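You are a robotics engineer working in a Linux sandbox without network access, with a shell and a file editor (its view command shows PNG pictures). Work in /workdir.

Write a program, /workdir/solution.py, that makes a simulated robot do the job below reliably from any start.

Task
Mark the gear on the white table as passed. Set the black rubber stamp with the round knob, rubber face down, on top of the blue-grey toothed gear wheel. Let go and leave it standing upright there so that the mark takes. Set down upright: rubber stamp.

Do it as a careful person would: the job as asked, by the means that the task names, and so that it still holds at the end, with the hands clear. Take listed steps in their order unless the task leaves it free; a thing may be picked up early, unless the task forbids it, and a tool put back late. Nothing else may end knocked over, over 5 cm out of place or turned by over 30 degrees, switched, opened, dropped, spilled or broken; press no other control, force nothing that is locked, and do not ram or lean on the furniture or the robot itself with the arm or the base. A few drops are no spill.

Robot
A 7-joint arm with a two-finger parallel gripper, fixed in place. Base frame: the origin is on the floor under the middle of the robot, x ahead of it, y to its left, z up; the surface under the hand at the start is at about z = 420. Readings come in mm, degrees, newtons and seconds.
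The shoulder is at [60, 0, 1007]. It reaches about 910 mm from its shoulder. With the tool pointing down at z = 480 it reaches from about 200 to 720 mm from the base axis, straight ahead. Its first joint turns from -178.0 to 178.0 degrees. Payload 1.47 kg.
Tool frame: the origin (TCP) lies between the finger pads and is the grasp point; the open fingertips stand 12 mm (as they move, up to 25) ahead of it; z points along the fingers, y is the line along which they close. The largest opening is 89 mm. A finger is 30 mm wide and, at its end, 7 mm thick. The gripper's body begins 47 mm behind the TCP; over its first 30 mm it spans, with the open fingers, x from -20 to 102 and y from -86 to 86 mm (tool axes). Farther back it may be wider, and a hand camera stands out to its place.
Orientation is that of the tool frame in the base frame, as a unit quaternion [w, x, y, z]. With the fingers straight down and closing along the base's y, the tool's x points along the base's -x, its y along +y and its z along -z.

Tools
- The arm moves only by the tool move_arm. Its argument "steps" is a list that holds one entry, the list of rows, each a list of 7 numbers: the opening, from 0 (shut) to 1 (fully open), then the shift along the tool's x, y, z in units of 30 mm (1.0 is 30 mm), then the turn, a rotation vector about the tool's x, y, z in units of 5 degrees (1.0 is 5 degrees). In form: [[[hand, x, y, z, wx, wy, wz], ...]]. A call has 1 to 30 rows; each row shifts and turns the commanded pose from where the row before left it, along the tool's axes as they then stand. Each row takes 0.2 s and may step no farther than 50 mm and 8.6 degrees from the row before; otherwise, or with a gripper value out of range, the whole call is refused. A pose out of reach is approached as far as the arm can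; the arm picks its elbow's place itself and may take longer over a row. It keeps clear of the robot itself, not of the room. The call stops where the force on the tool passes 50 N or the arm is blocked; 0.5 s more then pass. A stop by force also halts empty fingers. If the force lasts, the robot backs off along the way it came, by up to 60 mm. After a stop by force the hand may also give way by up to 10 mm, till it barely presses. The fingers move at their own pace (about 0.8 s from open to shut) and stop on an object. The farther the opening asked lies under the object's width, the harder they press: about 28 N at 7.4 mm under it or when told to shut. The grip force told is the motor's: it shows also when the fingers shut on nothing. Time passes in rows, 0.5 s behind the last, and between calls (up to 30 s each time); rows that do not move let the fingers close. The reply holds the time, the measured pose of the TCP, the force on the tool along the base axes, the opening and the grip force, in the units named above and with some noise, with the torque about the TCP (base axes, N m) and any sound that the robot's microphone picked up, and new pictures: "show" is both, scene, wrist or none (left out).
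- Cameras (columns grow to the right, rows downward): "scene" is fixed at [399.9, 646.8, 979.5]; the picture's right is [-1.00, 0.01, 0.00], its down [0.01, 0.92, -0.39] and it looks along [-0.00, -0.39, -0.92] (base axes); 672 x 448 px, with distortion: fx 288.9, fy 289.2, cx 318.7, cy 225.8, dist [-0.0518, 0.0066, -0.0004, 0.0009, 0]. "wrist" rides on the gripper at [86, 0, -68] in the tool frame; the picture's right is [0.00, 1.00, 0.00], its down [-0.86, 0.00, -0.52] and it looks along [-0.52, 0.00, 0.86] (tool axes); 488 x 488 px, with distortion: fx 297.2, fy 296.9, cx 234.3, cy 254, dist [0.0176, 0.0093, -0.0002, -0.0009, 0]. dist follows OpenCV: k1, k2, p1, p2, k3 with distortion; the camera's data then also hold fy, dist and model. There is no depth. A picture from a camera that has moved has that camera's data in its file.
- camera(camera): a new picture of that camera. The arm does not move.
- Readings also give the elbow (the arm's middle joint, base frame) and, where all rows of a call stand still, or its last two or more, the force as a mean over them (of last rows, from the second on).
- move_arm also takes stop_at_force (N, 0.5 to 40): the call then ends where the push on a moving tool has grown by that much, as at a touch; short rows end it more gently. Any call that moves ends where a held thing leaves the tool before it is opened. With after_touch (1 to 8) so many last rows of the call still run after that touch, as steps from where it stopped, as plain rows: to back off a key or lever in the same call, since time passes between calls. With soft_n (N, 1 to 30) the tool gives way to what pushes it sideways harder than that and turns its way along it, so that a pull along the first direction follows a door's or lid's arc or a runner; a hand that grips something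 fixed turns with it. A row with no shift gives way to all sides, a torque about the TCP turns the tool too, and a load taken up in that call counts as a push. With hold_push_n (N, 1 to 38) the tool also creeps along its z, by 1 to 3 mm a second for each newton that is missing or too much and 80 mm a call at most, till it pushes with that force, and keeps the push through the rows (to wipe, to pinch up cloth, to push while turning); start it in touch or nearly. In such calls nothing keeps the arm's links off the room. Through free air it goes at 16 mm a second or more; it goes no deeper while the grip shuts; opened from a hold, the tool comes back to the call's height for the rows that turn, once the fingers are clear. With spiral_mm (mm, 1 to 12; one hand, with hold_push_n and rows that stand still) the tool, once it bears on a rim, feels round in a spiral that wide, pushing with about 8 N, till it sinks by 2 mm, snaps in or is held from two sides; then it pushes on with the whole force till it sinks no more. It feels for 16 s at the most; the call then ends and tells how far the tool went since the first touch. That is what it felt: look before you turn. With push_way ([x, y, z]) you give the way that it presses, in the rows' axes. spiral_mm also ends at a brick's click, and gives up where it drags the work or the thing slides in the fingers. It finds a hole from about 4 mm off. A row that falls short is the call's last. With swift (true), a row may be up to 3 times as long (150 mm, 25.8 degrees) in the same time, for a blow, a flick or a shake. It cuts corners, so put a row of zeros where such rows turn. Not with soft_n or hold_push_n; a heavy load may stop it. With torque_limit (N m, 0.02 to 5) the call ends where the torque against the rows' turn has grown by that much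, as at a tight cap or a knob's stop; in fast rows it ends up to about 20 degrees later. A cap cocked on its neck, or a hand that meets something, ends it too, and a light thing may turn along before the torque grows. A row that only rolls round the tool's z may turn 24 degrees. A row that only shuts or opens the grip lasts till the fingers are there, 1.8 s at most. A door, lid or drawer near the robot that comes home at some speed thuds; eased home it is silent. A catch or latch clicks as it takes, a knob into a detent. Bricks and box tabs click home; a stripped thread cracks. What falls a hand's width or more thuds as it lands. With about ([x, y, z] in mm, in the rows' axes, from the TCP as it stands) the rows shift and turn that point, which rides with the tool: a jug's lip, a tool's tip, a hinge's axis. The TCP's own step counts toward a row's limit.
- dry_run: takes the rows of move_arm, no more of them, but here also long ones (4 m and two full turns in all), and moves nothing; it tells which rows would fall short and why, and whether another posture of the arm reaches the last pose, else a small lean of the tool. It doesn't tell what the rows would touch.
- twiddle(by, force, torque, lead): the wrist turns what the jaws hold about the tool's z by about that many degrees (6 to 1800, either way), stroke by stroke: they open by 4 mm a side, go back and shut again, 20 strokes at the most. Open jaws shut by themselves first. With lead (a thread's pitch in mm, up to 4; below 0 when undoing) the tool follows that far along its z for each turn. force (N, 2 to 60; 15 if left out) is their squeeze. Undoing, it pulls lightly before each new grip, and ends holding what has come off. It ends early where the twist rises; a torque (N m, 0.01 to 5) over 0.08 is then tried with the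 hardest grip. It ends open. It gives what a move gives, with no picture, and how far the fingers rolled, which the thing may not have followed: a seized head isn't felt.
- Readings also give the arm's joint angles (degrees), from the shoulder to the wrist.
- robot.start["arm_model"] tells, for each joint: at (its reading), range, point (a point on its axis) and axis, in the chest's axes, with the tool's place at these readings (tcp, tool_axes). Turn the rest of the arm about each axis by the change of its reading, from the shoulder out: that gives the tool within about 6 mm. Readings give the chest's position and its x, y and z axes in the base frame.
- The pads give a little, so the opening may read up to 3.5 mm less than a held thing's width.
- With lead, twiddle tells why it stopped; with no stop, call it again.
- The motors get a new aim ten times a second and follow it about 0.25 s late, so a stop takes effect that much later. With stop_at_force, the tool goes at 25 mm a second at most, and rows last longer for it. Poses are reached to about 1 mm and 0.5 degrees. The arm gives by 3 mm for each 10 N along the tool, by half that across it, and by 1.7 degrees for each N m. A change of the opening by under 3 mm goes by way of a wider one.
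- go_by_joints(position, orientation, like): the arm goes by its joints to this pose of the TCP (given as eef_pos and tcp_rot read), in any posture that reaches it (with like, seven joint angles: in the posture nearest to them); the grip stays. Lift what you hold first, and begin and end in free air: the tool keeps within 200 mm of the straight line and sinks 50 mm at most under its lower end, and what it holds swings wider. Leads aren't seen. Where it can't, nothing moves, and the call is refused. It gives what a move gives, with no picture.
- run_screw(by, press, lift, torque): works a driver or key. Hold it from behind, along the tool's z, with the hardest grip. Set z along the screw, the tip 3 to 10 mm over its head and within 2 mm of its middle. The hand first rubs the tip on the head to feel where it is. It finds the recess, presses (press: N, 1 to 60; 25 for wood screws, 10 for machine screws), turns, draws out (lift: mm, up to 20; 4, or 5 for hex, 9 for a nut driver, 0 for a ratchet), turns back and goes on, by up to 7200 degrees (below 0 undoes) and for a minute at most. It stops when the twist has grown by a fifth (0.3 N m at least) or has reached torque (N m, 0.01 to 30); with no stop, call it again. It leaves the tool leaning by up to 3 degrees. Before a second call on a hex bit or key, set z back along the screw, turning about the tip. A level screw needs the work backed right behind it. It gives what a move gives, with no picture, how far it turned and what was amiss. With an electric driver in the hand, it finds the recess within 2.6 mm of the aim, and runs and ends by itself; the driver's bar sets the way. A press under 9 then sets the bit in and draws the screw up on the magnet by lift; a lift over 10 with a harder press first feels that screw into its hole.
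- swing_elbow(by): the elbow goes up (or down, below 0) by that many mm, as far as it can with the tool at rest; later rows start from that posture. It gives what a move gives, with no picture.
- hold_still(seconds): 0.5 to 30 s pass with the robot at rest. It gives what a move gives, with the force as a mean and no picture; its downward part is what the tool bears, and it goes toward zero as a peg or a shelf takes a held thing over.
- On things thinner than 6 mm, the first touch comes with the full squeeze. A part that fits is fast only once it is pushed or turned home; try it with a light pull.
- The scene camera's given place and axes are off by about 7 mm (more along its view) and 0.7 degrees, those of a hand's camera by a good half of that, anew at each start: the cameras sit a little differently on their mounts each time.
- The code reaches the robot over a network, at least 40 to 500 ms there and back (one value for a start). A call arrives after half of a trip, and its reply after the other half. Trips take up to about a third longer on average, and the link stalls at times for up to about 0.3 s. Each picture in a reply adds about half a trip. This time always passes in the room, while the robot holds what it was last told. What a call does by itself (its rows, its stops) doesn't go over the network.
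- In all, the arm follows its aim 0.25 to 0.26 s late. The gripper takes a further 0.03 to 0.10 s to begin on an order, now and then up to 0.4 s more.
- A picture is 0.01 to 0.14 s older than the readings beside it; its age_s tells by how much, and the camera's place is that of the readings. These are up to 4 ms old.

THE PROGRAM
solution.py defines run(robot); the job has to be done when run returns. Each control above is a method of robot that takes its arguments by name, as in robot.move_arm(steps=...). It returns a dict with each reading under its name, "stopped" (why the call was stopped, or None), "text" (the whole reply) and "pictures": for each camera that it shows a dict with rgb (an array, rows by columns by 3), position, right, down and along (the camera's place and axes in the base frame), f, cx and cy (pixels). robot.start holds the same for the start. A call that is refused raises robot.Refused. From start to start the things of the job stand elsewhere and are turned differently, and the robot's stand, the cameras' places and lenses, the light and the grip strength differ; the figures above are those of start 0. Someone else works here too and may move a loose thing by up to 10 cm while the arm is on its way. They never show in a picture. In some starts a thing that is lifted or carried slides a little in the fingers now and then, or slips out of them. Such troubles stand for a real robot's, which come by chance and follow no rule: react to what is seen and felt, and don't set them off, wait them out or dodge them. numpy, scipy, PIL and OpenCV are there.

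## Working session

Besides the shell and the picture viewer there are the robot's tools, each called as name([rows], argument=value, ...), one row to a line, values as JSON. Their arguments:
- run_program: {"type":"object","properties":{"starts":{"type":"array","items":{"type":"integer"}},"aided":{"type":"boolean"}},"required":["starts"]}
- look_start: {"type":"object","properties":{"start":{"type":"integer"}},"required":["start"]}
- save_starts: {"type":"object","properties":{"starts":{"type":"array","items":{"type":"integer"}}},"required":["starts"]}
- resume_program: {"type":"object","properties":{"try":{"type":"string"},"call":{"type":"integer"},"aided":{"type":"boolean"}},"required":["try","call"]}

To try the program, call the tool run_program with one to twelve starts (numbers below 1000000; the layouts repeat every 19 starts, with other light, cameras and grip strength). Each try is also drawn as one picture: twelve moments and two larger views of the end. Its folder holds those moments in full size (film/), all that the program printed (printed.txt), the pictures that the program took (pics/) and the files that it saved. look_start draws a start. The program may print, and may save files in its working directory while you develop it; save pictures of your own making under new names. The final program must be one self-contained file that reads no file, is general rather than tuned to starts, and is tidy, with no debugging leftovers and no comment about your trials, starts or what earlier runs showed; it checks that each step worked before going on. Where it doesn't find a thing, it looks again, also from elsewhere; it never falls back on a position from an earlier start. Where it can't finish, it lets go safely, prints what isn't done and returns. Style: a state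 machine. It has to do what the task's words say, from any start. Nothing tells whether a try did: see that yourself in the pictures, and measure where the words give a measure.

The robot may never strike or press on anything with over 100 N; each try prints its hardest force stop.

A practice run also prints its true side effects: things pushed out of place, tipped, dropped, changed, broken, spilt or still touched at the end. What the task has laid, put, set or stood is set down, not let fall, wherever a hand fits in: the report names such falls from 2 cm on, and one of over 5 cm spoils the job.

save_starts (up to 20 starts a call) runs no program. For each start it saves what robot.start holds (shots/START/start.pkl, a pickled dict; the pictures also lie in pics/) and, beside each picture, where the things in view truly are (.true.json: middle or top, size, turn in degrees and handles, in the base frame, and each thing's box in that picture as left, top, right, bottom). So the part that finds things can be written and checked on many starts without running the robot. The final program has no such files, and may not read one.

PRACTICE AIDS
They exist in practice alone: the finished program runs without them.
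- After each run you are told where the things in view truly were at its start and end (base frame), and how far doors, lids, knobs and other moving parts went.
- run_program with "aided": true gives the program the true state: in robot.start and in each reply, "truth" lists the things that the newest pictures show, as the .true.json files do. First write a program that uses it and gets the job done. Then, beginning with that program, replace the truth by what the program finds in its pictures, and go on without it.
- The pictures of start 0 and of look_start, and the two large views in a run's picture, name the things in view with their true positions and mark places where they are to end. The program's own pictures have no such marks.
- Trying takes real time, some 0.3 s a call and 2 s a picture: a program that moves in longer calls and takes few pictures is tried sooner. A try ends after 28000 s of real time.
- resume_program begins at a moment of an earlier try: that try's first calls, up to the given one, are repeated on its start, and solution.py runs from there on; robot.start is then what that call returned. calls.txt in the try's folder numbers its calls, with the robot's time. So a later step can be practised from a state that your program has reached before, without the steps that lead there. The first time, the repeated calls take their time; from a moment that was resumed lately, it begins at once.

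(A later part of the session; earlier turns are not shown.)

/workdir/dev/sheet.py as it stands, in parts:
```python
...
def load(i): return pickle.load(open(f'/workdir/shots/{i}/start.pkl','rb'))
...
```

View /workdir/dev/sheet0.png

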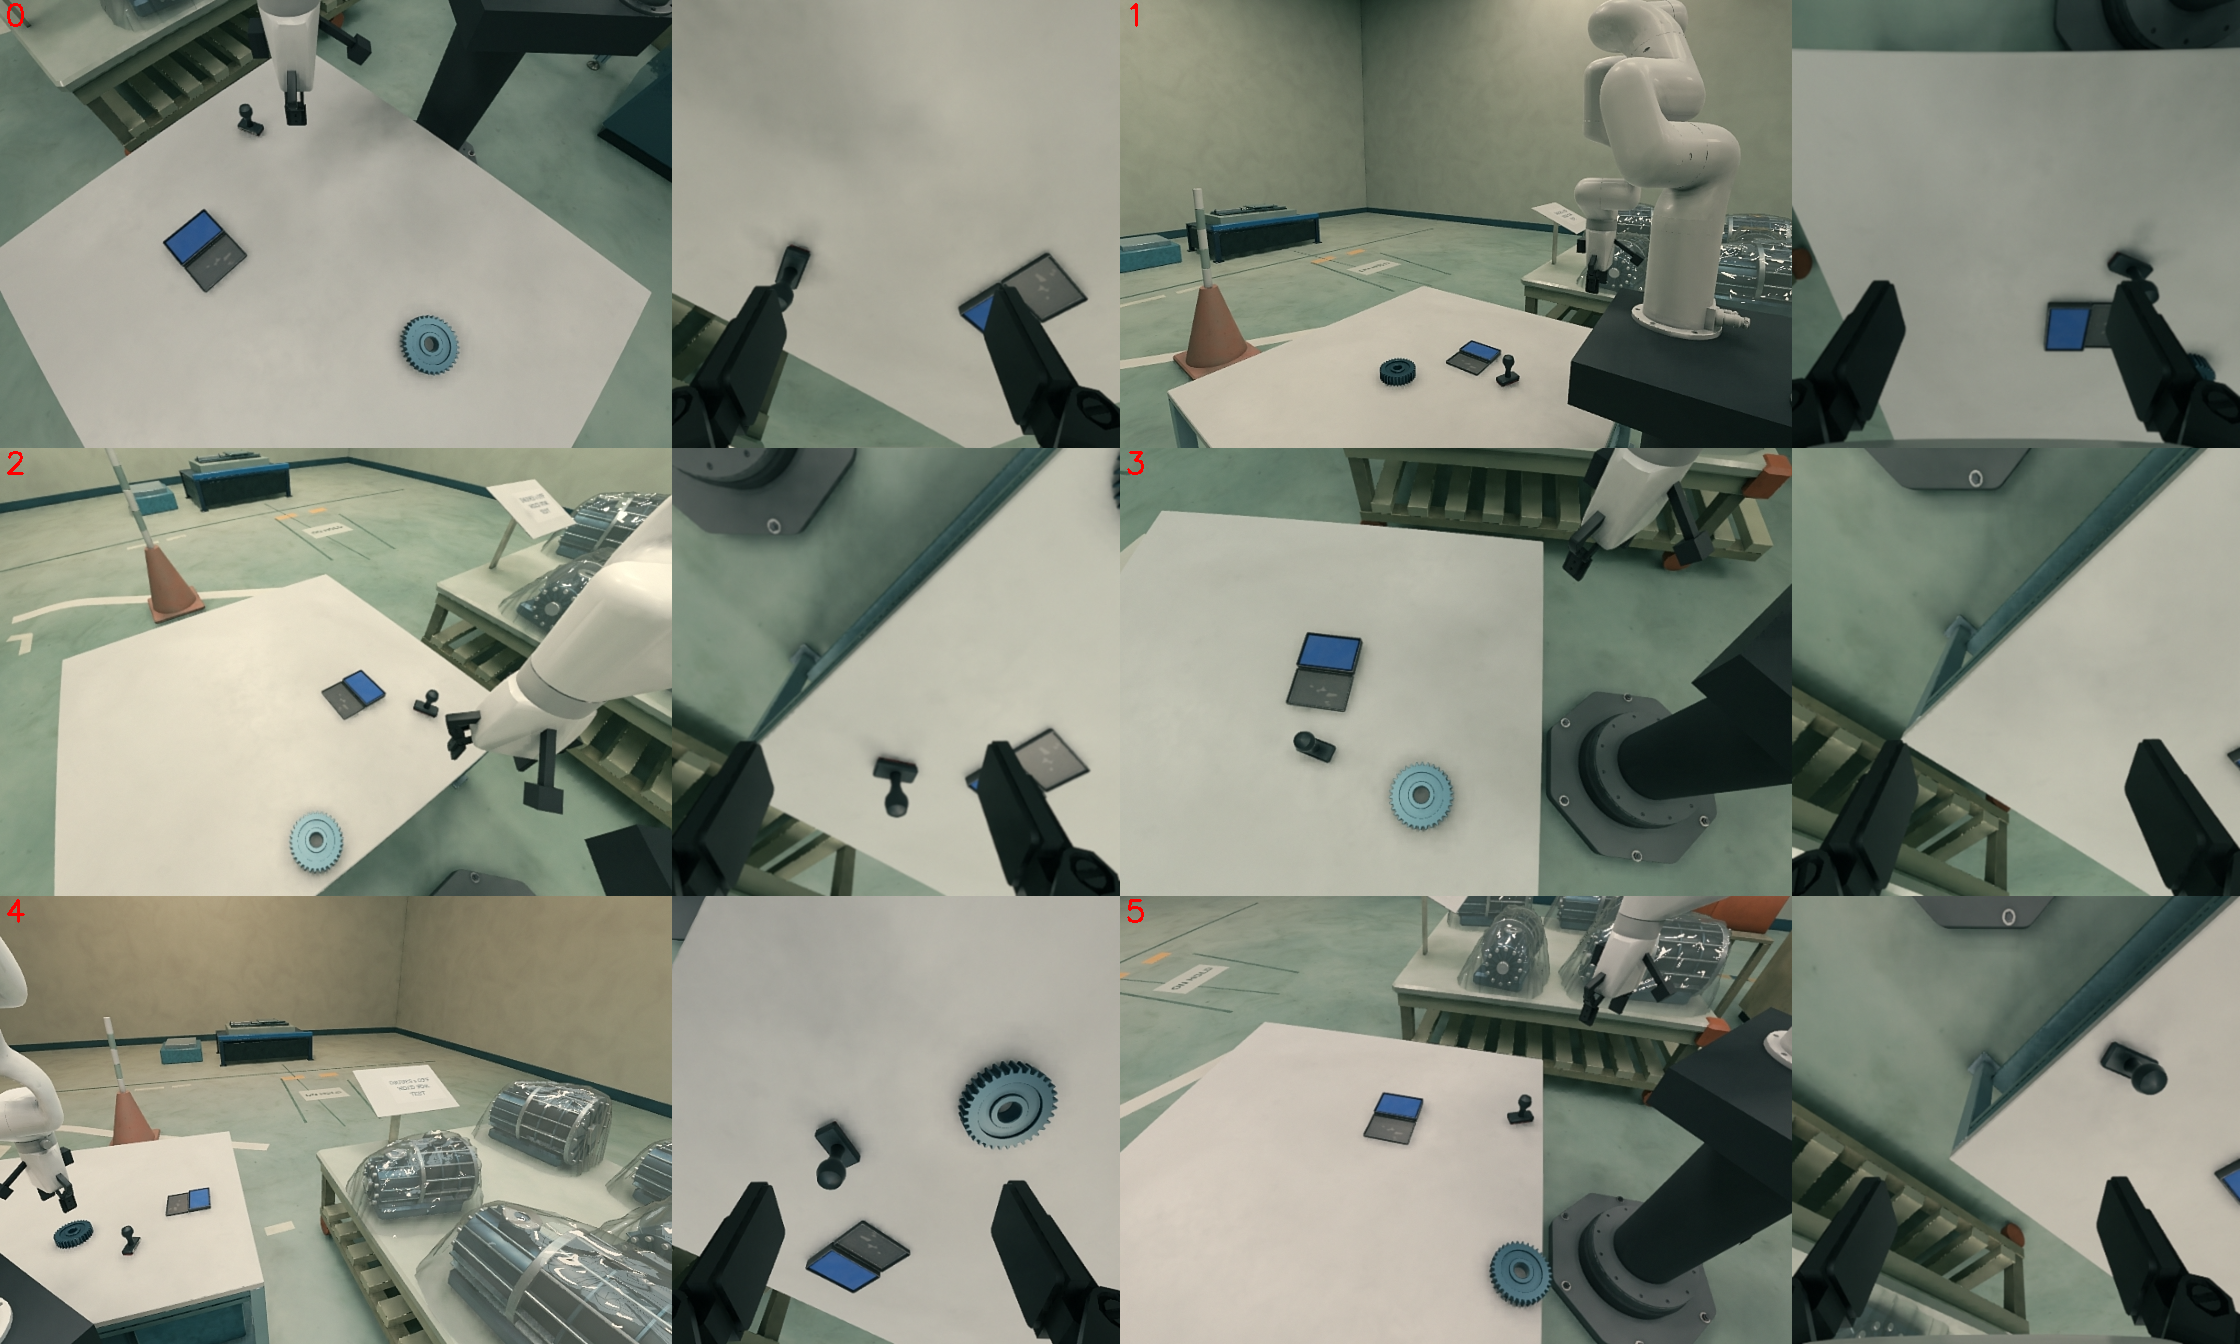

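View /workdir/dev/sheet1.png

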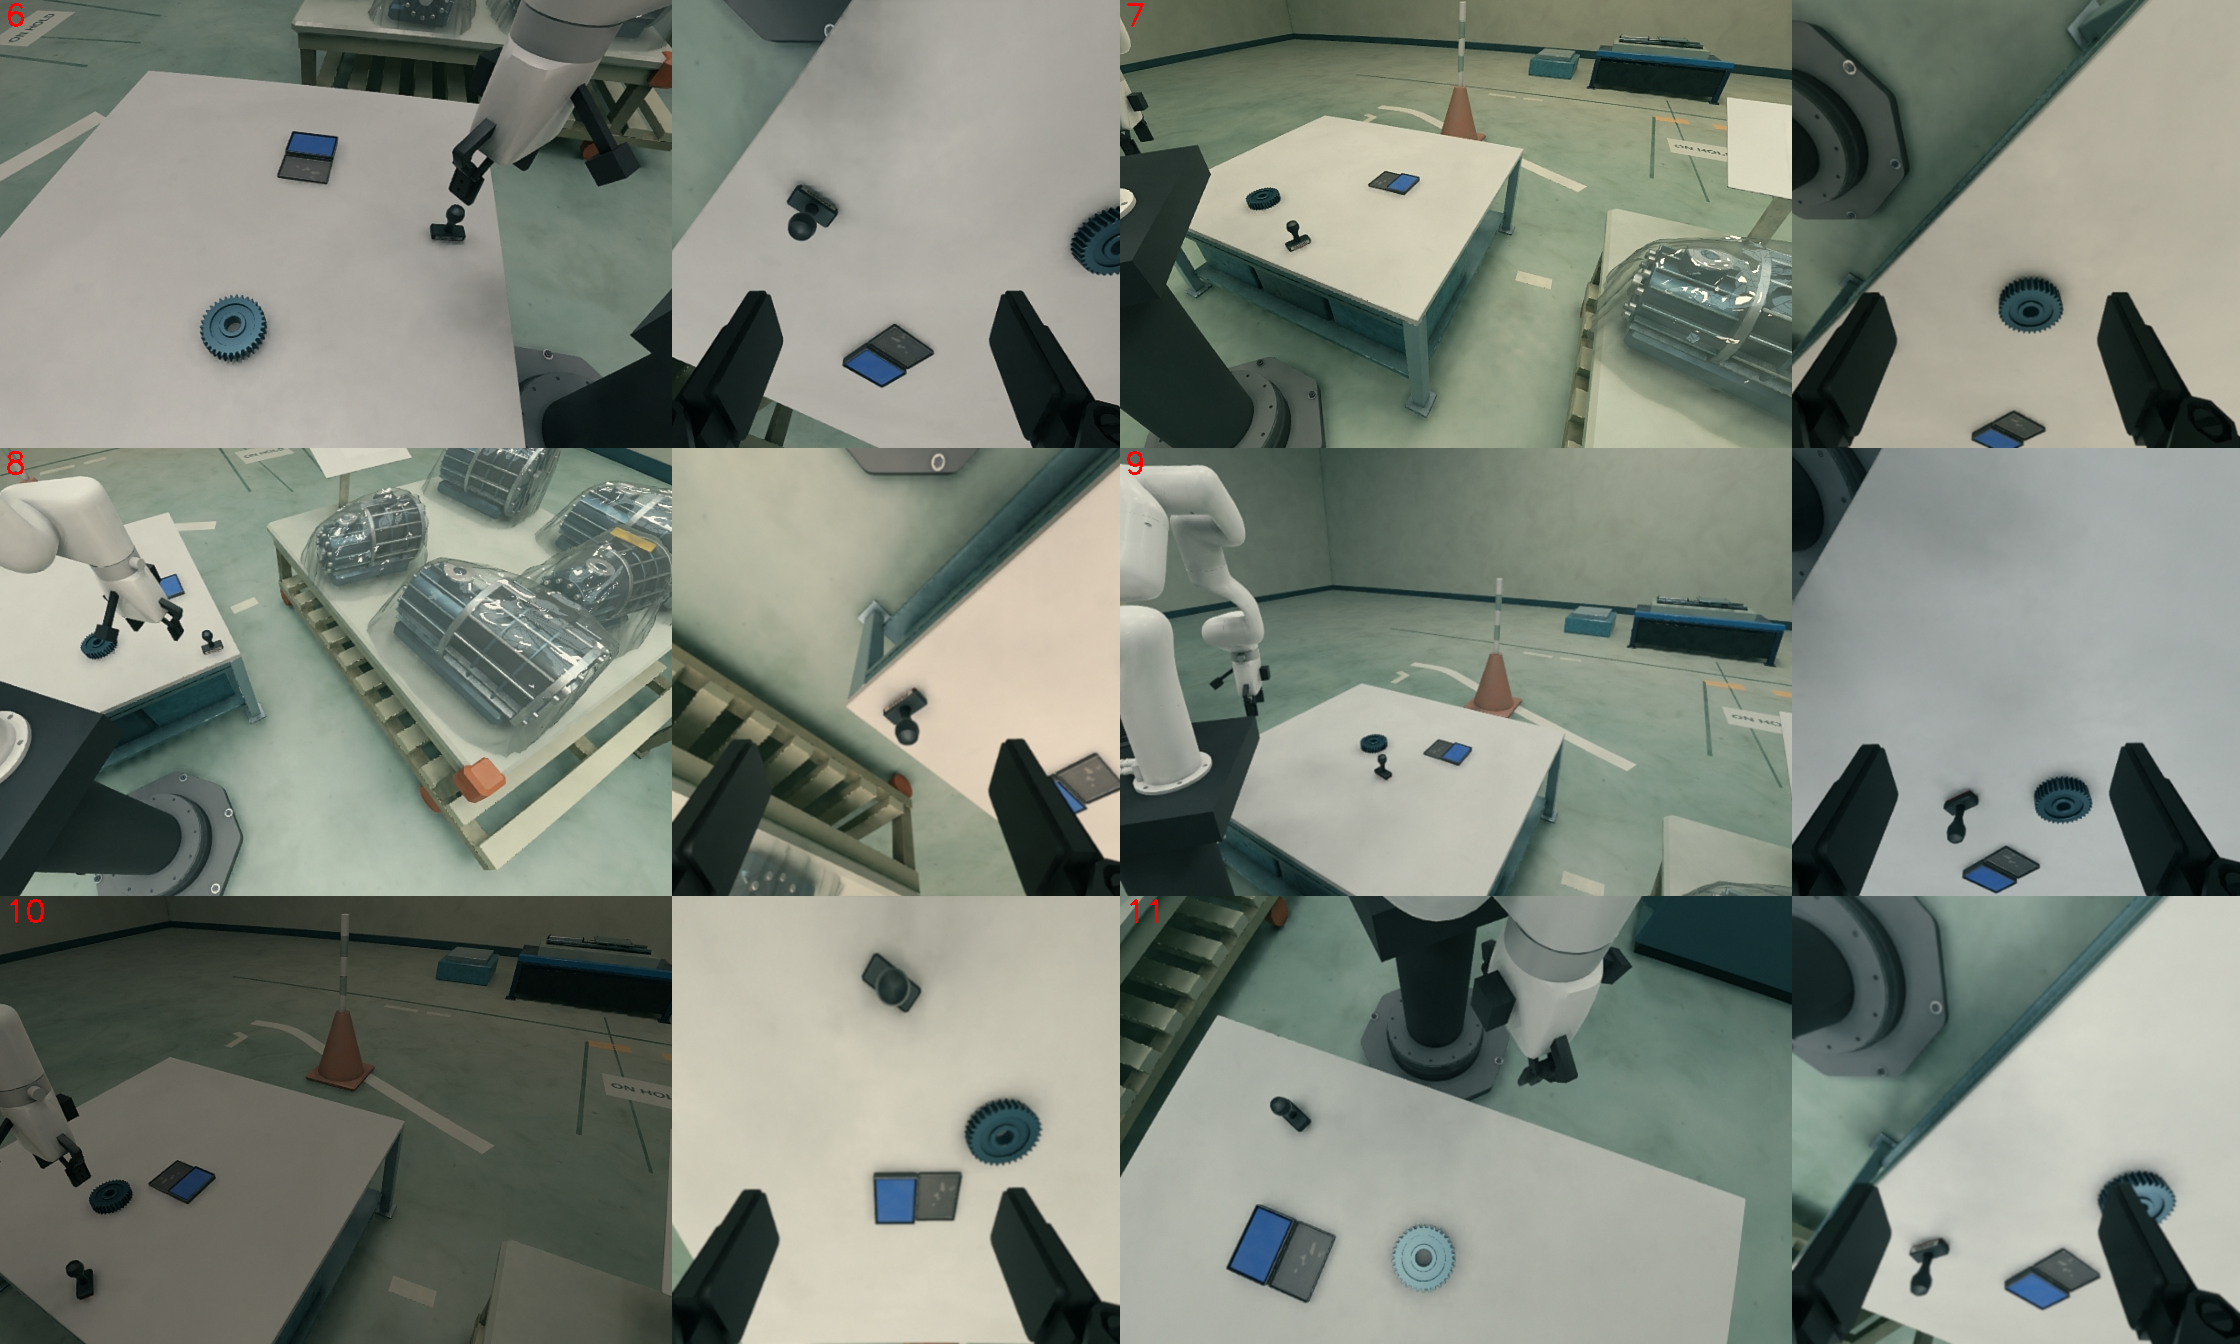

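View /workdir/dev/sheet2.png

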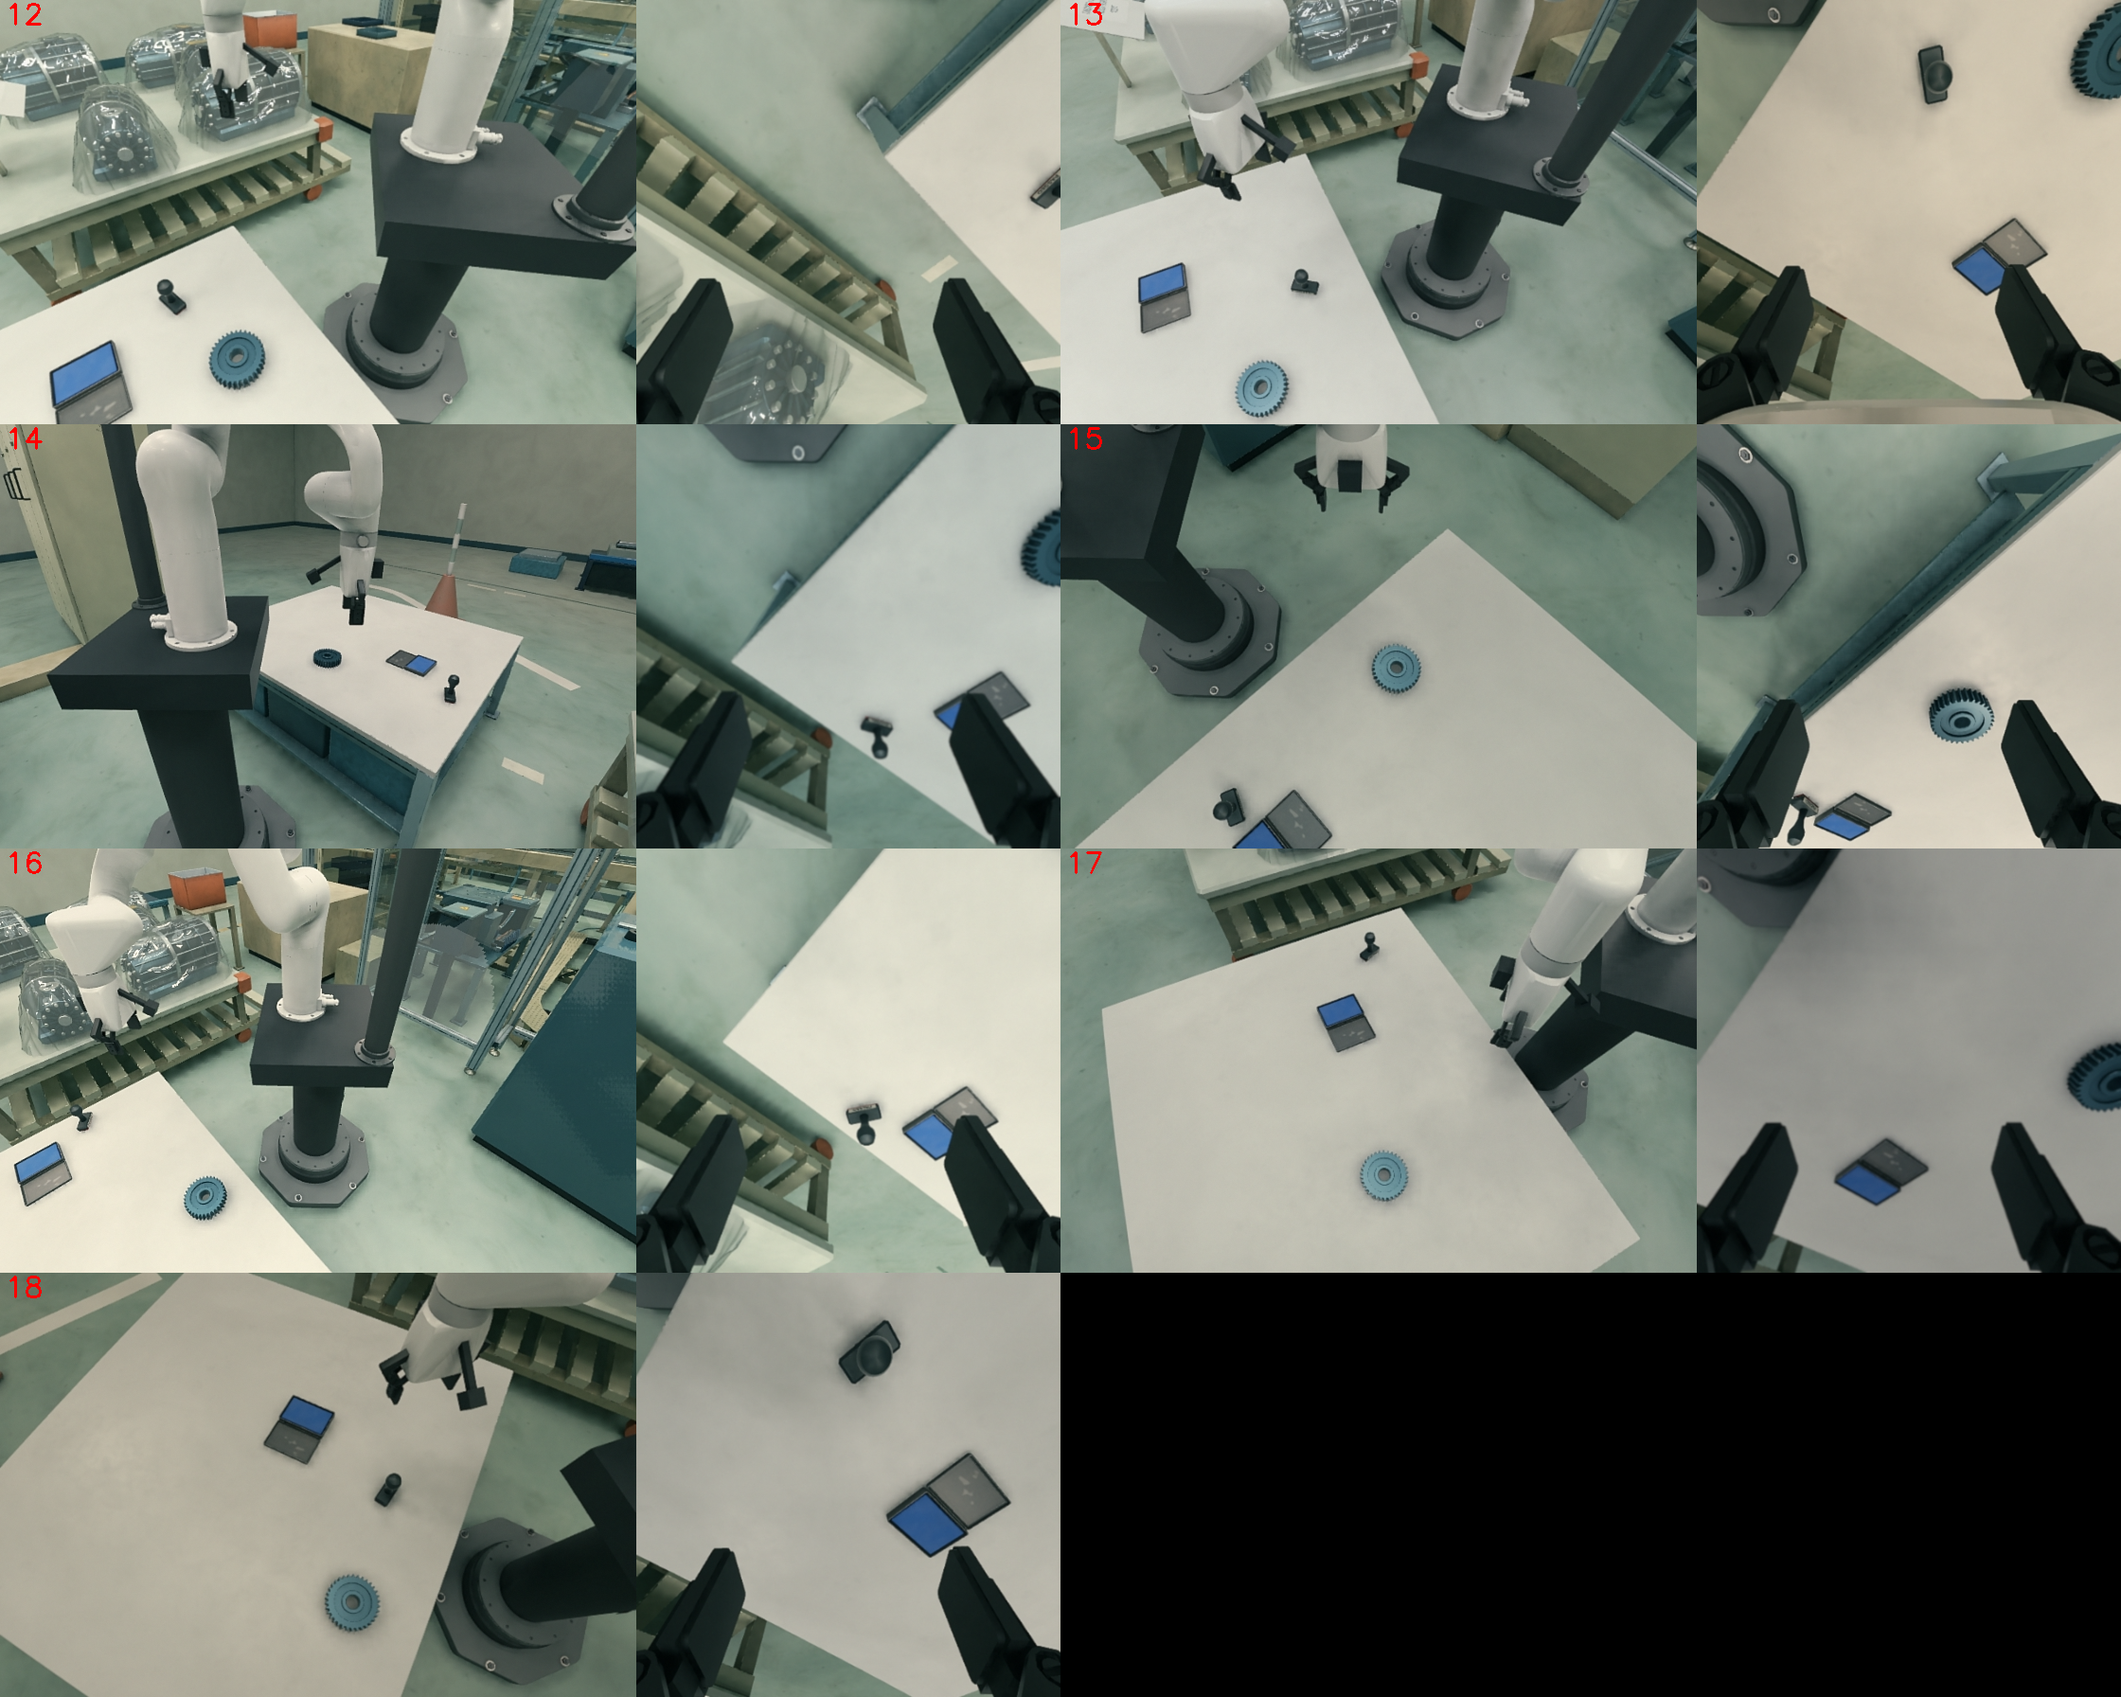

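```bash
cd /workdir; python3 -c "
import json,pickle,numpy as np
for i in range(19):
    d=pickle.load(open(f'shots/{i}/start.pkl','rb'))
    w=d['pictures']['wrist']
    print(i,d['eef_pos'],d['joint angles'],np.round(w['position']-d['eef_pos'],1),w['along'],w['f'],w['cx'],w['cy'],w['rgb'].shape,d['chest position'])
"
cat > solution.py <<'E'
import numpy as np, pickle
from scipy.spatial.transform import Rotation as Rot
def quat2R(q): return Rot.from_quat([q[1],q[2],q[3],q[0]]).as_matrix()
DOWN=np.diag([-1.,1,-1])
def down(yaw): return Rot.from_euler('z',yaw,degrees=True).as_matrix()@DOWN
class A:
    def __init__(s,robot):
        s.r=robot; s.last=robot.start; s.p=np.array(s.last['eef_pos']); s.R=quat2R(s.last['tcp_rot']); s.g=1; s.log=[]
    def go(s,p,R=None,g=None,step=40,show=None,**kw):
        R=s.R if R is None else R; p=np.array(p,float); g=s.g if g is None else g
        rv=Rot.from_matrix(s.R.T@R).as_rotvec()
        n=int(max(1,np.ceil(np.linalg.norm(p-s.p)/step),np.ceil(np.degrees(np.linalg.norm(rv))/8)))
        rows=[];Rc=s.R
        for i in range(n):
            rows.append([g,*(Rc.T@(p-s.p)/n/30),*(np.degrees(rv)/n/5)])
            Rc=Rc@Rot.from_rotvec(rv/n).as_matrix()
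        rows=[[float(x) for x in r] for r in rows]
        if show: kw['show']=show
        for k in range(0,n,30): r=s.r.move_arm(steps=[rows[k:k+30]],**kw)
        s.p,s.R,s.g,s.last=p,R,g,r
        print('goal',p.round(1),r['text'].replace('\n',' | '))
        s.log.append(r)
        return r
def run(robot):
    a=A(robot)
    T={t['name']:t for t in robot.start['truth']}
    print(robot.start['truth'])
    st=np.array(T['rubber stamp']['centre']); ge=np.array(T['drive gear']['centre'])
    yaw=T['rubber stamp']['yaw']%180
    print(robot.dry_run(steps=[[[1,0,0,0,0,0,-18],[1,0,0,0,0,0,-18],[1,0,0,0,0,0,-18],[1,0,0,0,0,0,-18]]]))
    for y in (yaw,yaw+90):
        R=down(y); u=-R[:,0]
        a.go([*(st[:2]+u[:2]*20),600],R)
        for d,z in((20,560),(-40,530),(-60,480),(-60,460)):
            a.go([*(st[:2]+u[:2]*d),z],R,show='wrist') if z>500 else a.go([*(st[:2]+u[:2]*(d-10)),z],R,show='wrist')
        a.go([*a.p[:2],600])
    R=down(yaw+90); u=-R[:,0]
    a.go([*ge[:2],600],R,show='wrist')
    for d,z in((60,520),(0,500),(-40,490),(-70,475)):
        a.go([*(ge[:2]+u[:2]*d),z],R,show='wrist')
    a.go([*a.p[:2],600],show='both')
    pickle.dump(a.log,open('log.pkl','wb'))
E
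```

```text
0 [435.9, 272.0, 636.4] [29.9, 40.5, 4.4, 125.4, -11.5, 14.5, -135.5] [-86.9   0.3  68.7] [ 0.5186  0.001  -0.855 ] 297.2 234.3 254.0 (488, 488, 3) [-0.1, -0.2, 1006.8]
1 [251.1, -322.7, 680.7] [-38.4, 25.7, -14.8, 145.0, 32.6, 11.9, 96.2] [-86.3  -0.4  68.5] [ 5.175e-01  2.000e-04 -8.557e-01] 297.2 234.3 254.0 (488, 488, 3) [-0.1, 0.2, 1007.1]
2 [276.9, 276.7, 634.4] [20.5, 37.0, 19.0, 140.6, -71.6, 11.9, -72.9] [-86.2   0.4  68.7] [ 5.181e-01 -2.000e-04 -8.553e-01] 297.2 234.3 254.0 (488, 488, 3) [-0.0, -0.1, 1006.9]
3 [354.3, 116.0, 638.2] [-14.7, 35.3, 21.1, 145.2, -83.6, 12.1, -93.7] [-86.1   0.1  68.4] [ 5.178e-01  6.000e-04 -8.555e-01] 297.2 234.3 254.0 (488, 488, 3) [0.0, -0.2, 1007.1]
4 [347.0, 352.7, 641.9] [50.4, 38.5, 0.4, 128.1, -1.0, 13.5, -128.4] [-86.8  -0.7  68.6] [ 5.167e-01 -7.000e-04 -8.561e-01] 297.2 234.3 254.0 (488, 488, 3) [0.1, 0.0, 1007.0]
5 [374.0, 39.3, 674.9] [-25.1, 24.4, 19.7, 152.2, -59.8, 9.2, -127.6] [-86.9  -0.3  68.5] [ 5.154e-01  5.000e-04 -8.569e-01] 297.2 234.3 254.0 (488, 488, 3) [-0.1, 0.1, 1007.2]
6 [358.5, 168.8, 689.1] [2.5, 21.7, 18.8, 150.9, -39.3, 10.8, -121.1] [-86.8  -0.3  68.5] [ 5.176e-01  6.000e-04 -8.556e-01] 297.2 234.3 254.0 (488, 488, 3) [-0.0, -0.2, 1007.0]
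7 [-58.5, 490.3, 674.2] [99.2, 38.2, 4.0, 118.6, -6.3, 23.3, -71.9] [-87.   -0.2  68.4] [ 0.5187  0.0009 -0.855 ] 297.2 234.3 254.0 (488, 488, 3) [-0.0, 0.0, 1007.0]
8 [379.1, -54.9, 681.6] [26.5, 23.9, -24.4, 151.7, 57.1, 11.5, 127.4] [-86.5  -0.5  68.4] [ 5.178e-01  4.000e-04 -8.556e-01] 297.2 234.3 254.0 (488, 488, 3) [-0.1, 0.2, 1007.0]
9 [114.2, 420.7, 680.8] [82.1, 28.6, 0.4, 136.7, -0.8, 14.7, -96.7] [-86.    0.1  68.6] [ 0.5174 -0.0021 -0.8557] 297.2 234.3 254.0 (488, 488, 3) [-0.1, -0.0, 1007.1]
10 [442.2, -16.1, 701.0] [41.9, 27.6, -36.6, 142.6, 48.6, 21.6, 142.0] [-86.3  -0.5  68.4] [ 5.172e-01  6.000e-04 -8.559e-01] 297.2 234.3 254.0 (488, 488, 3) [0.1, -0.1, 1007.0]
11 [59.8, 356.2, 646.3] [59.2, 34.3, 19.4, 142.0, -64.5, 12.0, -40.6] [-86.4   0.6  68.4] [ 5.181e-01  1.000e-04 -8.553e-01] 297.2 234.3 254.0 (488, 488, 3) [0.0, -0.1, 1007.0]
12 [473.8, -146.3, 735.5] [17.7, 25.5, -34.3, 133.8, 30.9, 28.2, 138.2] [-86.3   0.2  68.4] [ 5.167e-01 -6.000e-04 -8.562e-01] 297.2 234.3 254.0 (488, 488, 3) [0.0, -0.1, 1007.1]
13 [397.7, 336.5, 734.5] [42.7, 25.5, 2.1, 126.9, -2.0, 27.7, -133.7] [-87.    0.2  68.8] [ 5.175e-01 -4.000e-04 -8.557e-01] 297.2 234.3 254.0 (488, 488, 3) [0.1, -0.1, 1006.9]
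14 [360.2, 155.6, 724.5] [-0.3, 11.9, 23.7, 155.1, -18.9, 14.7, -138.8] [-86.1  -0.1  68.5] [ 0.5182  0.0009 -0.8553] 297.2 234.3 254.0 (488, 488, 3) [0.0, 0.1, 1006.9]
15 [-5.7, 482.7, 661.8] [93.6, 38.3, 3.5, 122.0, -6.6, 19.8, -77.4] [-87.1  -0.2  68.5] [ 5.176e-01  8.000e-04 -8.557e-01] 297.2 234.3 254.0 (488, 488, 3) [-0.0, -0.0, 1006.9]
16 [481.0, 113.2, 726.4] [-26.4, 28.5, 38.0, 133.6, -37.9, 28.6, -137.6] [-87.2   0.1  68.8] [ 5.181e-01  7.000e-04 -8.553e-01] 297.2 234.3 254.0 (488, 488, 3) [-0.0, 0.1, 1007.2]
17 [278.8, 263.3, 668.2] [19.4, 27.8, 19.9, 147.5, -56.5, 11.0, -86.8] [-86.3   0.2  68.4] [ 5.181e-01  4.000e-04 -8.554e-01] 297.2 234.3 254.0 (488, 488, 3) [-0.3, 0.1, 1007.1]
18 [361.9, 339.1, 672.0] [47.4, 33.1, 0.8, 130.0, -1.4, 17.0, -130.6] [-86.2   0.   68.6] [ 5.152e-01  3.000e-04 -8.570e-01] 297.2 234.3 254.0 (488, 488, 3) [-0.0, -0.0, 1007.0]
```

run_program(starts=[4], aided=true)

```text
start 4: the program ran to its end; ended at 31 s after 19 calls; force stops 0; side effects: none; picture: runs/002_start4/film.png
truly, at the start (base frame, mm): rubber stamp middle [455.0, 292.0, 459.0], turned 28.0 degrees; drive gear middle [400.0, 486.0, 433.0], turned 18.0 degrees; ink pad middle [688.0, 302.0, 428.0], turned 45.0 degrees
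truly, at the end (base frame, mm): rubber stamp middle [455.0, 292.0, 459.0], turned 28.0 degrees; drive gear middle [400.0, 486.0, 433.0], turned 18.0 degrees; ink pad middle [688.0, 302.0, 428.0], turned 45.0 degrees; empty crate middle [587.0, 233.0, 200.0], turned 45.0 degrees
  520. ] clock: 24.0 | eef_pos: [432.6, 287.7, 475.4] | tcp_rot: [0.001, -0.676, 0.737, -0.001] | contact_force: [0.4, -0.5, 0.7] | ft_torque: [0.03, -0.03, 0.02] | grip_width: 89.1 | gripper_force: 0.0 | joint angles: [-5.2, 84.1, 37.4, 98.2, -91.1, 37.2, -174.5] | elbow: [359.3, 4.3, 995.1] | joints allow a turn about the tool's z of: [350.0, 0.0] | chest position: [0.1, 0.0, 1007.0] | chest axes: [[1.0, 0.0, 0.0], [0.0, 1.0, 0.0], [0.0, 0.0, 1.0]]
goal [400. 486. 500.] clock: 25.5 | eef_pos: [426.1, 230.1, 454.7] | tcp_rot: [0.002, -0.676, 0.737, 0.0] | contact_force: [-0.5, 0.2, 0.2] | ft_torque: [-0.04, -0.03, 0.04] | grip_width: 89.1 | gripper_force: 0.0 | joint angles: [-10.4, 83.7, 32.5, 101.8, -97.3, 32.3, -173.1] | elbow: [353.3, -27.2, 993.8] | joints allow a turn about the tool's z of: [360.0, 0.0] | chest position: [0.1, 0.0, 1007.0] | chest axes: [[1.0, 0.0, 0.0], [0.0, 1.0, 0.0], [0.0, 0.0, 1.0]]
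goal [418.8 450.7 490. ] clock: 27.1 | eef_pos: [421.9, 188.9, 448.0] | tcp_rot: [0.003, -0.676, 0.737, -0.002] | contact_force: [-1.1, 0.9, 0.7] | ft_torque: [-0.01, 0.0, -0.01] | grip_width: 89.1 | gripper_force: 0.0 | joint angles: [-13.4, 82.3, 28.8, 104.3, -100.9, 29.0, -172.0] | elbow: [354.5, -43.9, 1000.1] | joints allow a turn about the tool's z of: [360.0, 0.0] | chest position: [0.1, 0.0, 1007.0] | chest axes: [[1.0, 0.0, 0.0], [0.0, 1.0, 0.0], [0.0, 0.0, 1.0]]
goal [432.9 424.2 475. ] clock: 28.4 | eef_pos: [420.5, 159.1, 432.8] | tcp_rot: [0.002, -0.676, 0.737, -0.001] | contact_force: [-0.2, 0.8, 0.0] | ft_torque: [0.04, 0.05, -0.01] | grip_width: 89.1 | gripper_force: 0.1 | joint angles: [-16.4, 83.9, 26.8, 103.7, -104.0, 27.4, -172.8] | elbow: [349.7, -61.8, 991.3] | joints allow a turn about the tool's z of: [360.0, 0.0] | chest position: [0.1, 0.0, 1007.0] | chest axes: [[1.0, 0.0001, 0.0], [-0.0001, 1.0, 0.0], [0.0, 0.0, 1.0]]
goal [432.9 424.2 600. ] clock: 30.4 | eef_pos: [418.5, 161.8, 551.3] | tcp_rot: [0.004, -0.676, 0.737, -0.003] | contact_force: [0.0, 0.3, 0.6] | ft_torque: [0.01, 0.01, -0.01] | grip_width: 89.1 | gripper_force: 0.1 | joint angles: [-13.0, 59.3, 25.2, 122.4, -89.4, 21.4, -175.3] | elbow: [335.0, -39.8, 1115.8] | out of reach, approached as far as the arm can: row 4 (row 4: joint 7 at its end (1 is at the shoulder); short by 6.0 mm and 0.0 degrees) | joints allow a turn about the tool's z of: [360.0, 0.0] | chest position: [0.1, 0.0, 1007.0] | chest axes: [[1.0, 0.0, 0.0], [0.0, 1.0, 0.0], [0.0, 0.0, 1.0]]
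```

```bash
cd /workdir; ls runs/002_start4 runs/002_start4/*/; cut -c1-900 runs/002_start4/printed.txt | sed 's/| chest position.*//' | head -24; cat runs/002_start4/calls.txt | cut -c1-200
```

```text
runs/002_start4:
calls.txt
film
film.png
log.pkl
pics
printed.txt
solution.py

runs/002_start4/film/:
00_0s.png
01_6s.png
02_6s.png
03_11s.png
04_16s.png
05_16s.png
06_22s.png
07_22s.png
08_28s.png
09_30s.png
10_30s.png
11_31s.png

runs/002_start4/pics/:
000_scene.json
000_scene.png
000_wrist.json
000_wrist.png
003_wrist.json
003_wrist.png
004_wrist.json
004_wrist.png
006_wrist.json
006_wrist.png
007_wrist.json
007_wrist.png
011_wrist.json
011_wrist.png
012_wrist.json
012_wrist.png
014_wrist.json
014_wrist.png
015_wrist.json
015_wrist.png
017_wrist.json
017_wrist.png
019_wrist.json
019_wrist.png
020_wrist.json
020_wrist.png
021_wrist.json
021_wrist.png
022_wrist.json
022_wrist.png
024_scene.json
024_scene.png
024_wrist.json
024_wrist.png
[{'name': 'rubber stamp', 'centre': [455.0, 292.0, 459.0], 'size': [62.0, 32.0, 78.0], 'yaw': 28.0, 'tilt': 0, 'foot_top_z': [420.0, 498.0], 'handles': [[455.0, 292.0, 481.0]]}, {'name': 'drive gear', 'centre': [400.0, 486.0, 433.0], 'size': [100.0, 100.0, 26.0], 'yaw': 18.0, 'tilt': 0, 'foot_top_z': [420.0, 446.0]}, {'name': 'ink pad', 'centre': [688.0, 302.0, 428.0], 'size': [110.0, 144.0, 16.0], 'yaw': 45.0, 'tilt': 0, 'foot_top_z': [420.0, 436.0]}]
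{'stopped': None, 'text': 'would fall short: row 2, 3 (row 2: joint 7 at its end (1 is at the shoulder); short by 0.0 mm and 83.0 degrees; another posture of the arm reaches the last pose)', 'would fall short': 'row 2, 3 (row 2: joint 7 at its end (1 is at the shoulder); short by 0.0 mm and 83.0 degrees; another posture of the arm reaches the last pose)', 'truth': [{'name': 'rubber stamp', 'centre': [455.0, 292.0, 459.0], 'size': [62.0, 32.0, 78.0], 'yaw': 28.0, 'tilt': 0, 'foot_top_z': [420.0, 498.0], 'handles': [[455.0, 292.0, 481.0]]}, {'name': 'drive gear', 'centre': [400.0, 486.0, 433.0], 'size': [100.0, 100.0, 26.0], 'yaw': 18.0, 'tilt': 0, 'foot_top_z': [420.0, 446.0]}, {'name': 'ink pad', 'centre': [688.0, 302.0, 428.0], 'size': [110.0, 144.0, 16.0], 'yaw': 45.0, 'tilt': 0, 'foot_top_z': [420.0, 436.0]}], 'pictures': {}}
goal [472.7 301.4 600. ] clock: 2.7 | eef_pos: [468.5, 302.2, 600.0] | tcp_rot: [0.0, -0.24, 0.971, 0.0] | contact_force: [0.0, 0.1, 0.2] | ft_torque: [-0.04, 0.01, 0.01] | grip_width: 89.1 | gripper_force: 0.0 | joint angles: [29.2, 50.9, 5.9, 112.4, -15.5, 17.5, -160.1] | elbow: [283.5, 133.6, 1149.6] | joints allow a turn about the tool's z of: [360.0, -40.0] 
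goal [472.7 301.4 560. ] clock: 4.6 | eef_pos: [469.0, 300.7, 559.6] | tcp_rot: [0.0, -0.24, 0.971, 0.0] | contact_force: [-0.4, -0.4, -0.7] | ft_torque: [-0.01, -0.01, 0.02] | grip_width: 89.1 | gripper_force: 0.0 | joint angles: [29.7, 57.7, 4.8, 108.5, -16.8, 14.5, -159.3] | elbow: [298.9, 139.5, 1121.2] | joints allow a turn about the tool's z of: [360.0, -40.0] 
goal [419.7 273.2 530. ] clock: 6.0 | eef_pos: [418.8, 272.7, 530.4] | tcp_rot: [0.001, -0.24, 0.971, -0.001] | contact_force: [-0.4, 0.5, -0.5] | ft_torque: [-0.02, 0.02, 0.03] | grip_width: 89.1 | gripper_force: 0.0 | joint angles: [31.4, 59.0, 2.0, 117.1, -24.2, 4.3, -151.2] | elbow: [294.8, 147.1, 1110.4] | joints allow a turn about the tool's z of: [360.0, -50.0] 
goal [393.2 259.1 480. ] clock: 7.7 | eef_pos: [392.7, 259.7, 479.8] | tcp_rot: [0.0, -0.241, 0.97, -0.001] | contact_force: [-0.4, -0.4, -0.8] | ft_torque: [0.0, 0.0, 0.01] | grip_width: 89.1 | gripper_force: 0.1 | joint angles: [35.0, 67.2, -1.4, 115.5, -24.9, -2.9, -148.5] | elbow: [297.2, 166.5, 1069.1] | joints allow a turn about the tool's z of: [360.0, -60.0] 
goal [393.2 259.1 460. ] clock: 9.1 | eef_pos: [392.3, 259.2, 459.6] | tcp_rot: [0.0, -0.24, 0.971, 0.0] | contact_force: [-0.4, -0.3, -0.2] | ft_torque: [0.01, 0.01, 0.04] | grip_width: 89.1 | gripper_force: 0.1 | joint angles: [35.3, 71.0, -1.6, 112.3, -25.0, -3.6, -148.1] | elbow: [298.9, 168.1, 1052.2] | joints allow a turn about the tool's z of: [360.0, -60.0] 
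goal [393.2 259.1 600. ] clock: 11.1 | eef_pos: [393.4, 259.8, 601.2] | tcp_rot: [0.001, -0.24, 0.971, -0.001] | contact_force: [0.0, 0.7, -0.8] | ft_torque: [0.01, -0.02, 0.02] | grip_width: 89.1 | gripper_force: 0.2 | joint angles: [30.2, 44.1, 3.6, 130.4, -24.7, 6.1, -150.5] | elbow: [267.0, 121.8, 1182.5] | joints allow a turn about the tool's z of: [360.0, -60.0] 
goal [445.6 309.7 600. ] clock: 13.8 | eef_pos: [426.5, 290.5, 600.3] | tcp_rot: [0.0, -0.676, 0.737, 0.0] | contact_force: [-0.3, -0.2, -0.3] | ft_torque: [0.0, -0.01, 0.02] | grip_width: 89.1 | gripper_force: 0.0 | joint angles: [-17.9, 72.4, 53.0, 114.6, -87.2, 49.7, -175.3] | elbow: [349.3, -50.1, 1066.9] | out of reach, approached as far as the arm can: row 9 (row 9: joint 7 at its end (1 is at the shoulder); short by 7.0 mm and 8.0 degrees) | joints allow a turn about the tool's z of: [350.0, 0.0] 
goal [445.6 309.7 560. ] clock: 15.0 | eef_pos: [428.1, 291.7, 561.0] | tcp_rot: [-0.001, -0.676, 0.737, 0.0] | contact_force: [-0.4, -0.2, -0.3] | ft_torque: [0.0, 0.01, -0.02] | grip_width: 89.1 | gripper_force: 0.0 | joint angles: [-14.6, 76.6, 48.9, 110.0, -90.1, 47.2, -174.7] | elbow: [356.4, -32.8, 1041.6] | joints allow a turn about the tool's z of: [350.0, 0.0] 
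goal [473.8 256.7 530. ] clock: 16.5 | eef_pos: [419.5, 233.1, 529.5] | tcp_rot: [0.0, -0.676, 0.737, 0.001] | contact_force: [0.1, 0.1, 0.5] | ft_torque: [0.01, -0.02, 0.0] | grip_width: 89.1 | gripper_force: 0.2 | joint angles: [-20.6, 77.3, 43.6, 113.9, -97.1, 42.6, -174.3] | elbow: [346.2, -72.1, 1034.3] | joints allow a turn about the tool's z of: [360.0, 0.0] 
goal [487.9 230.2 480. ] clock: 18.0 | eef_pos: [416.3, 204.5, 478.4] | tcp_rot: [-0.001, -0.677, 0.736, 0.001] | contact_force: [0.2, -1.5, 0.8] | ft_torque: [0.01, 0.02, 0.02] | grip_width: 89.1 | gripper_force: 0.0 | joint angles: [-21.0, 82.9, 38.2, 109.5, -103.0, 39.1, -173.9] | elbow: [348.5, -75.4, 1001.4] | joints allow a turn about the tool's z of: [360.0, 0.0] 
goal [487.9 230.2 460. ] clock: 19.3 | eef_pos: [418.0, 204.2, 459.1] | tcp_rot: [-0.001, -0.676, 0.737, 0.001] | contact_force: [-0.1, 0.6, -0.2] | ft_torque: [-0.01, 0.01, -0.01] | grip_width: 89.1 | gripper_force: 0.0 | joint angles: [-19.6, 85.7, 36.9, 106.1, -103.9, 38.1, -174.0] | elbow: [348.3, -69.3, 985.3] | joints allow a turn about the tool's z of: [360.0, 0.0] 
goal [487.9 230.2 600. ] clock: 21.1 | eef_pos: [419.0, 201.1, 559.7] | tcp_rot: [0.002, -0.676, 0.737, -0.001] | contact_force: [-0.2, -0.2, -0.5] | ft_torque: [0.0, -0.01, 0.03] | grip_width: 89.1 | gripper_force: 0.1 | joint angles: [-19.0, 65.0, 37.3, 120.7, -90.8, 33.3, -175.4] | elbow: [338.0, -62.1, 1093.3] | out of reach, approached as far as the arm can: row 3 (row 3: joint 7 at its end (1 is at the shoulder); short by 7.0 mm and 0.0 degrees) | joints allow a turn about the tool's z of: [350.0, 0.0] 
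goal [400. 486. 600.] clock: 22.2 | eef_pos: [426.5, 228.8, 559.1] | tcp_rot: [0.001, -0.676, 0.737, 0.0] | contact_force: [0.2, 0.2, 0.0] | ft_torque: [-0.06, -0.01, 0.0] | grip_width: 89.1 | gripper_force: 0.0 | joint angles: [-17.1, 68.0, 40.1, 117.0, -89.1, 36.6, -175.9] | elbow: [344.8, -54.0, 1082.3] | out of reach, approached as far as the arm can: row 1 (row 1: joint 7 at its end (1 is at the shoulder); short by 10.0 mm and 0.0 degrees) | joints allow a turn about the tool's z of: [350.0, 0.0] 
goal [371.8 539.  520. ] clock: 24.0 | eef_pos: [432.6, 287.7, 475.4] | tcp_rot: [0.001, -0.676, 0.737, -0.001] | contact_force: [0.4, -0.5, 0.7] | ft_torque: [0.03, -0.03, 0.02] | grip_width: 89.1 | gripper_force: 0.0 | joint angles: [-5.2, 84.1, 37.4, 98.2, -91.1, 37.2, -174.5] | elbow: [359.3, 4.3, 995.1] | joints allow a turn about the tool's z of: [350.0, 0.0] 
goal [400. 486. 500.] clock: 25.5 | eef_pos: [426.1, 230.1, 454.7] | tcp_rot: [0.002, -0.676, 0.737, 0.0] | contact_force: [-0.5, 0.2, 0.2] | ft_torque: [-0.04, -0.03, 0.04] | grip_width: 89.1 | gripper_force: 0.0 | joint angles: [-10.4, 83.7, 32.5, 101.8, -97.3, 32.3, -173.1] | elbow: [353.3, -27.2, 993.8] | joints allow a turn about the tool's z of: [360.0, 0.0] 
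goal [418.8 450.7 490. ] clock: 27.1 | eef_pos: [421.9, 188.9, 448.0] | tcp_rot: [0.003, -0.676, 0.737, -0.002] | contact_force: [-1.1, 0.9, 0.7] | ft_torque: [-0.01, 0.0, -0.01] | grip_width: 89.1 | gripper_force: 0.0 | joint angles: [-13.4, 82.3, 28.8, 104.3, -100.9, 29.0, -172.0] | elbow: [354.5, -43.9, 1000.1] | joints allow a turn about the tool's z of: [360.0, 0.0] 
goal [432.9 424.2 475. ] clock: 28.4 | eef_pos: [420.5, 159.1, 432.8] | tcp_rot: [0.002, -0.676, 0.737, -0.001] | contact_force: [-0.2, 0.8, 0.0] | ft_torque: [0.04, 0.05, -0.01] | grip_width: 89.1 | gripper_force: 0.1 | joint angles: [-16.4, 83.9, 26.8, 103.7, -104.0, 27.4, -172.8] | elbow: [349.7, -61.8, 991.3] | joints allow a turn about the tool's z of: [360.0, 0.0] 
goal [432.9 424.2 600. ] clock: 30.4 | eef_pos: [418.5, 161.8, 551.3] | tcp_rot: [0.004, -0.676, 0.737, -0.003] | contact_force: [0.0, 0.3, 0.6] | ft_torque: [0.01, 0.01, -0.01] | grip_width: 89.1 | gripper_force: 0.1 | joint angles: [-13.0, 59.3, 25.2, 122.4, -89.4, 21.4, -175.3] | elbow: [335.0, -39.8, 1115.8] | out of reach, approached as far as the arm can: row 4 (row 4: joint 7 at its end (1 is at the shoulder); short by 6.0 mm and 0.0 degrees) | joints allow a turn about the tool's z of: [360.0, 0.0] 
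1 0.2 s dry_run
2 2.7 s move_arm
3 4.6 s move_arm
4 6.0 s move_arm
5 7.7 s move_arm
6 9.1 s move_arm
7 11.1 s move_arm
8 13.8 s move_arm
9 15.0 s move_arm
10 16.5 s move_arm
11 18.0 s move_arm
12 19.3 s move_arm
13 21.1 s move_arm
14 22.2 s move_arm
15 24.0 s move_arm
16 25.5 s move_arm
17 27.1 s move_arm
18 28.4 s move_arm
19 30.4 s move_arm
```

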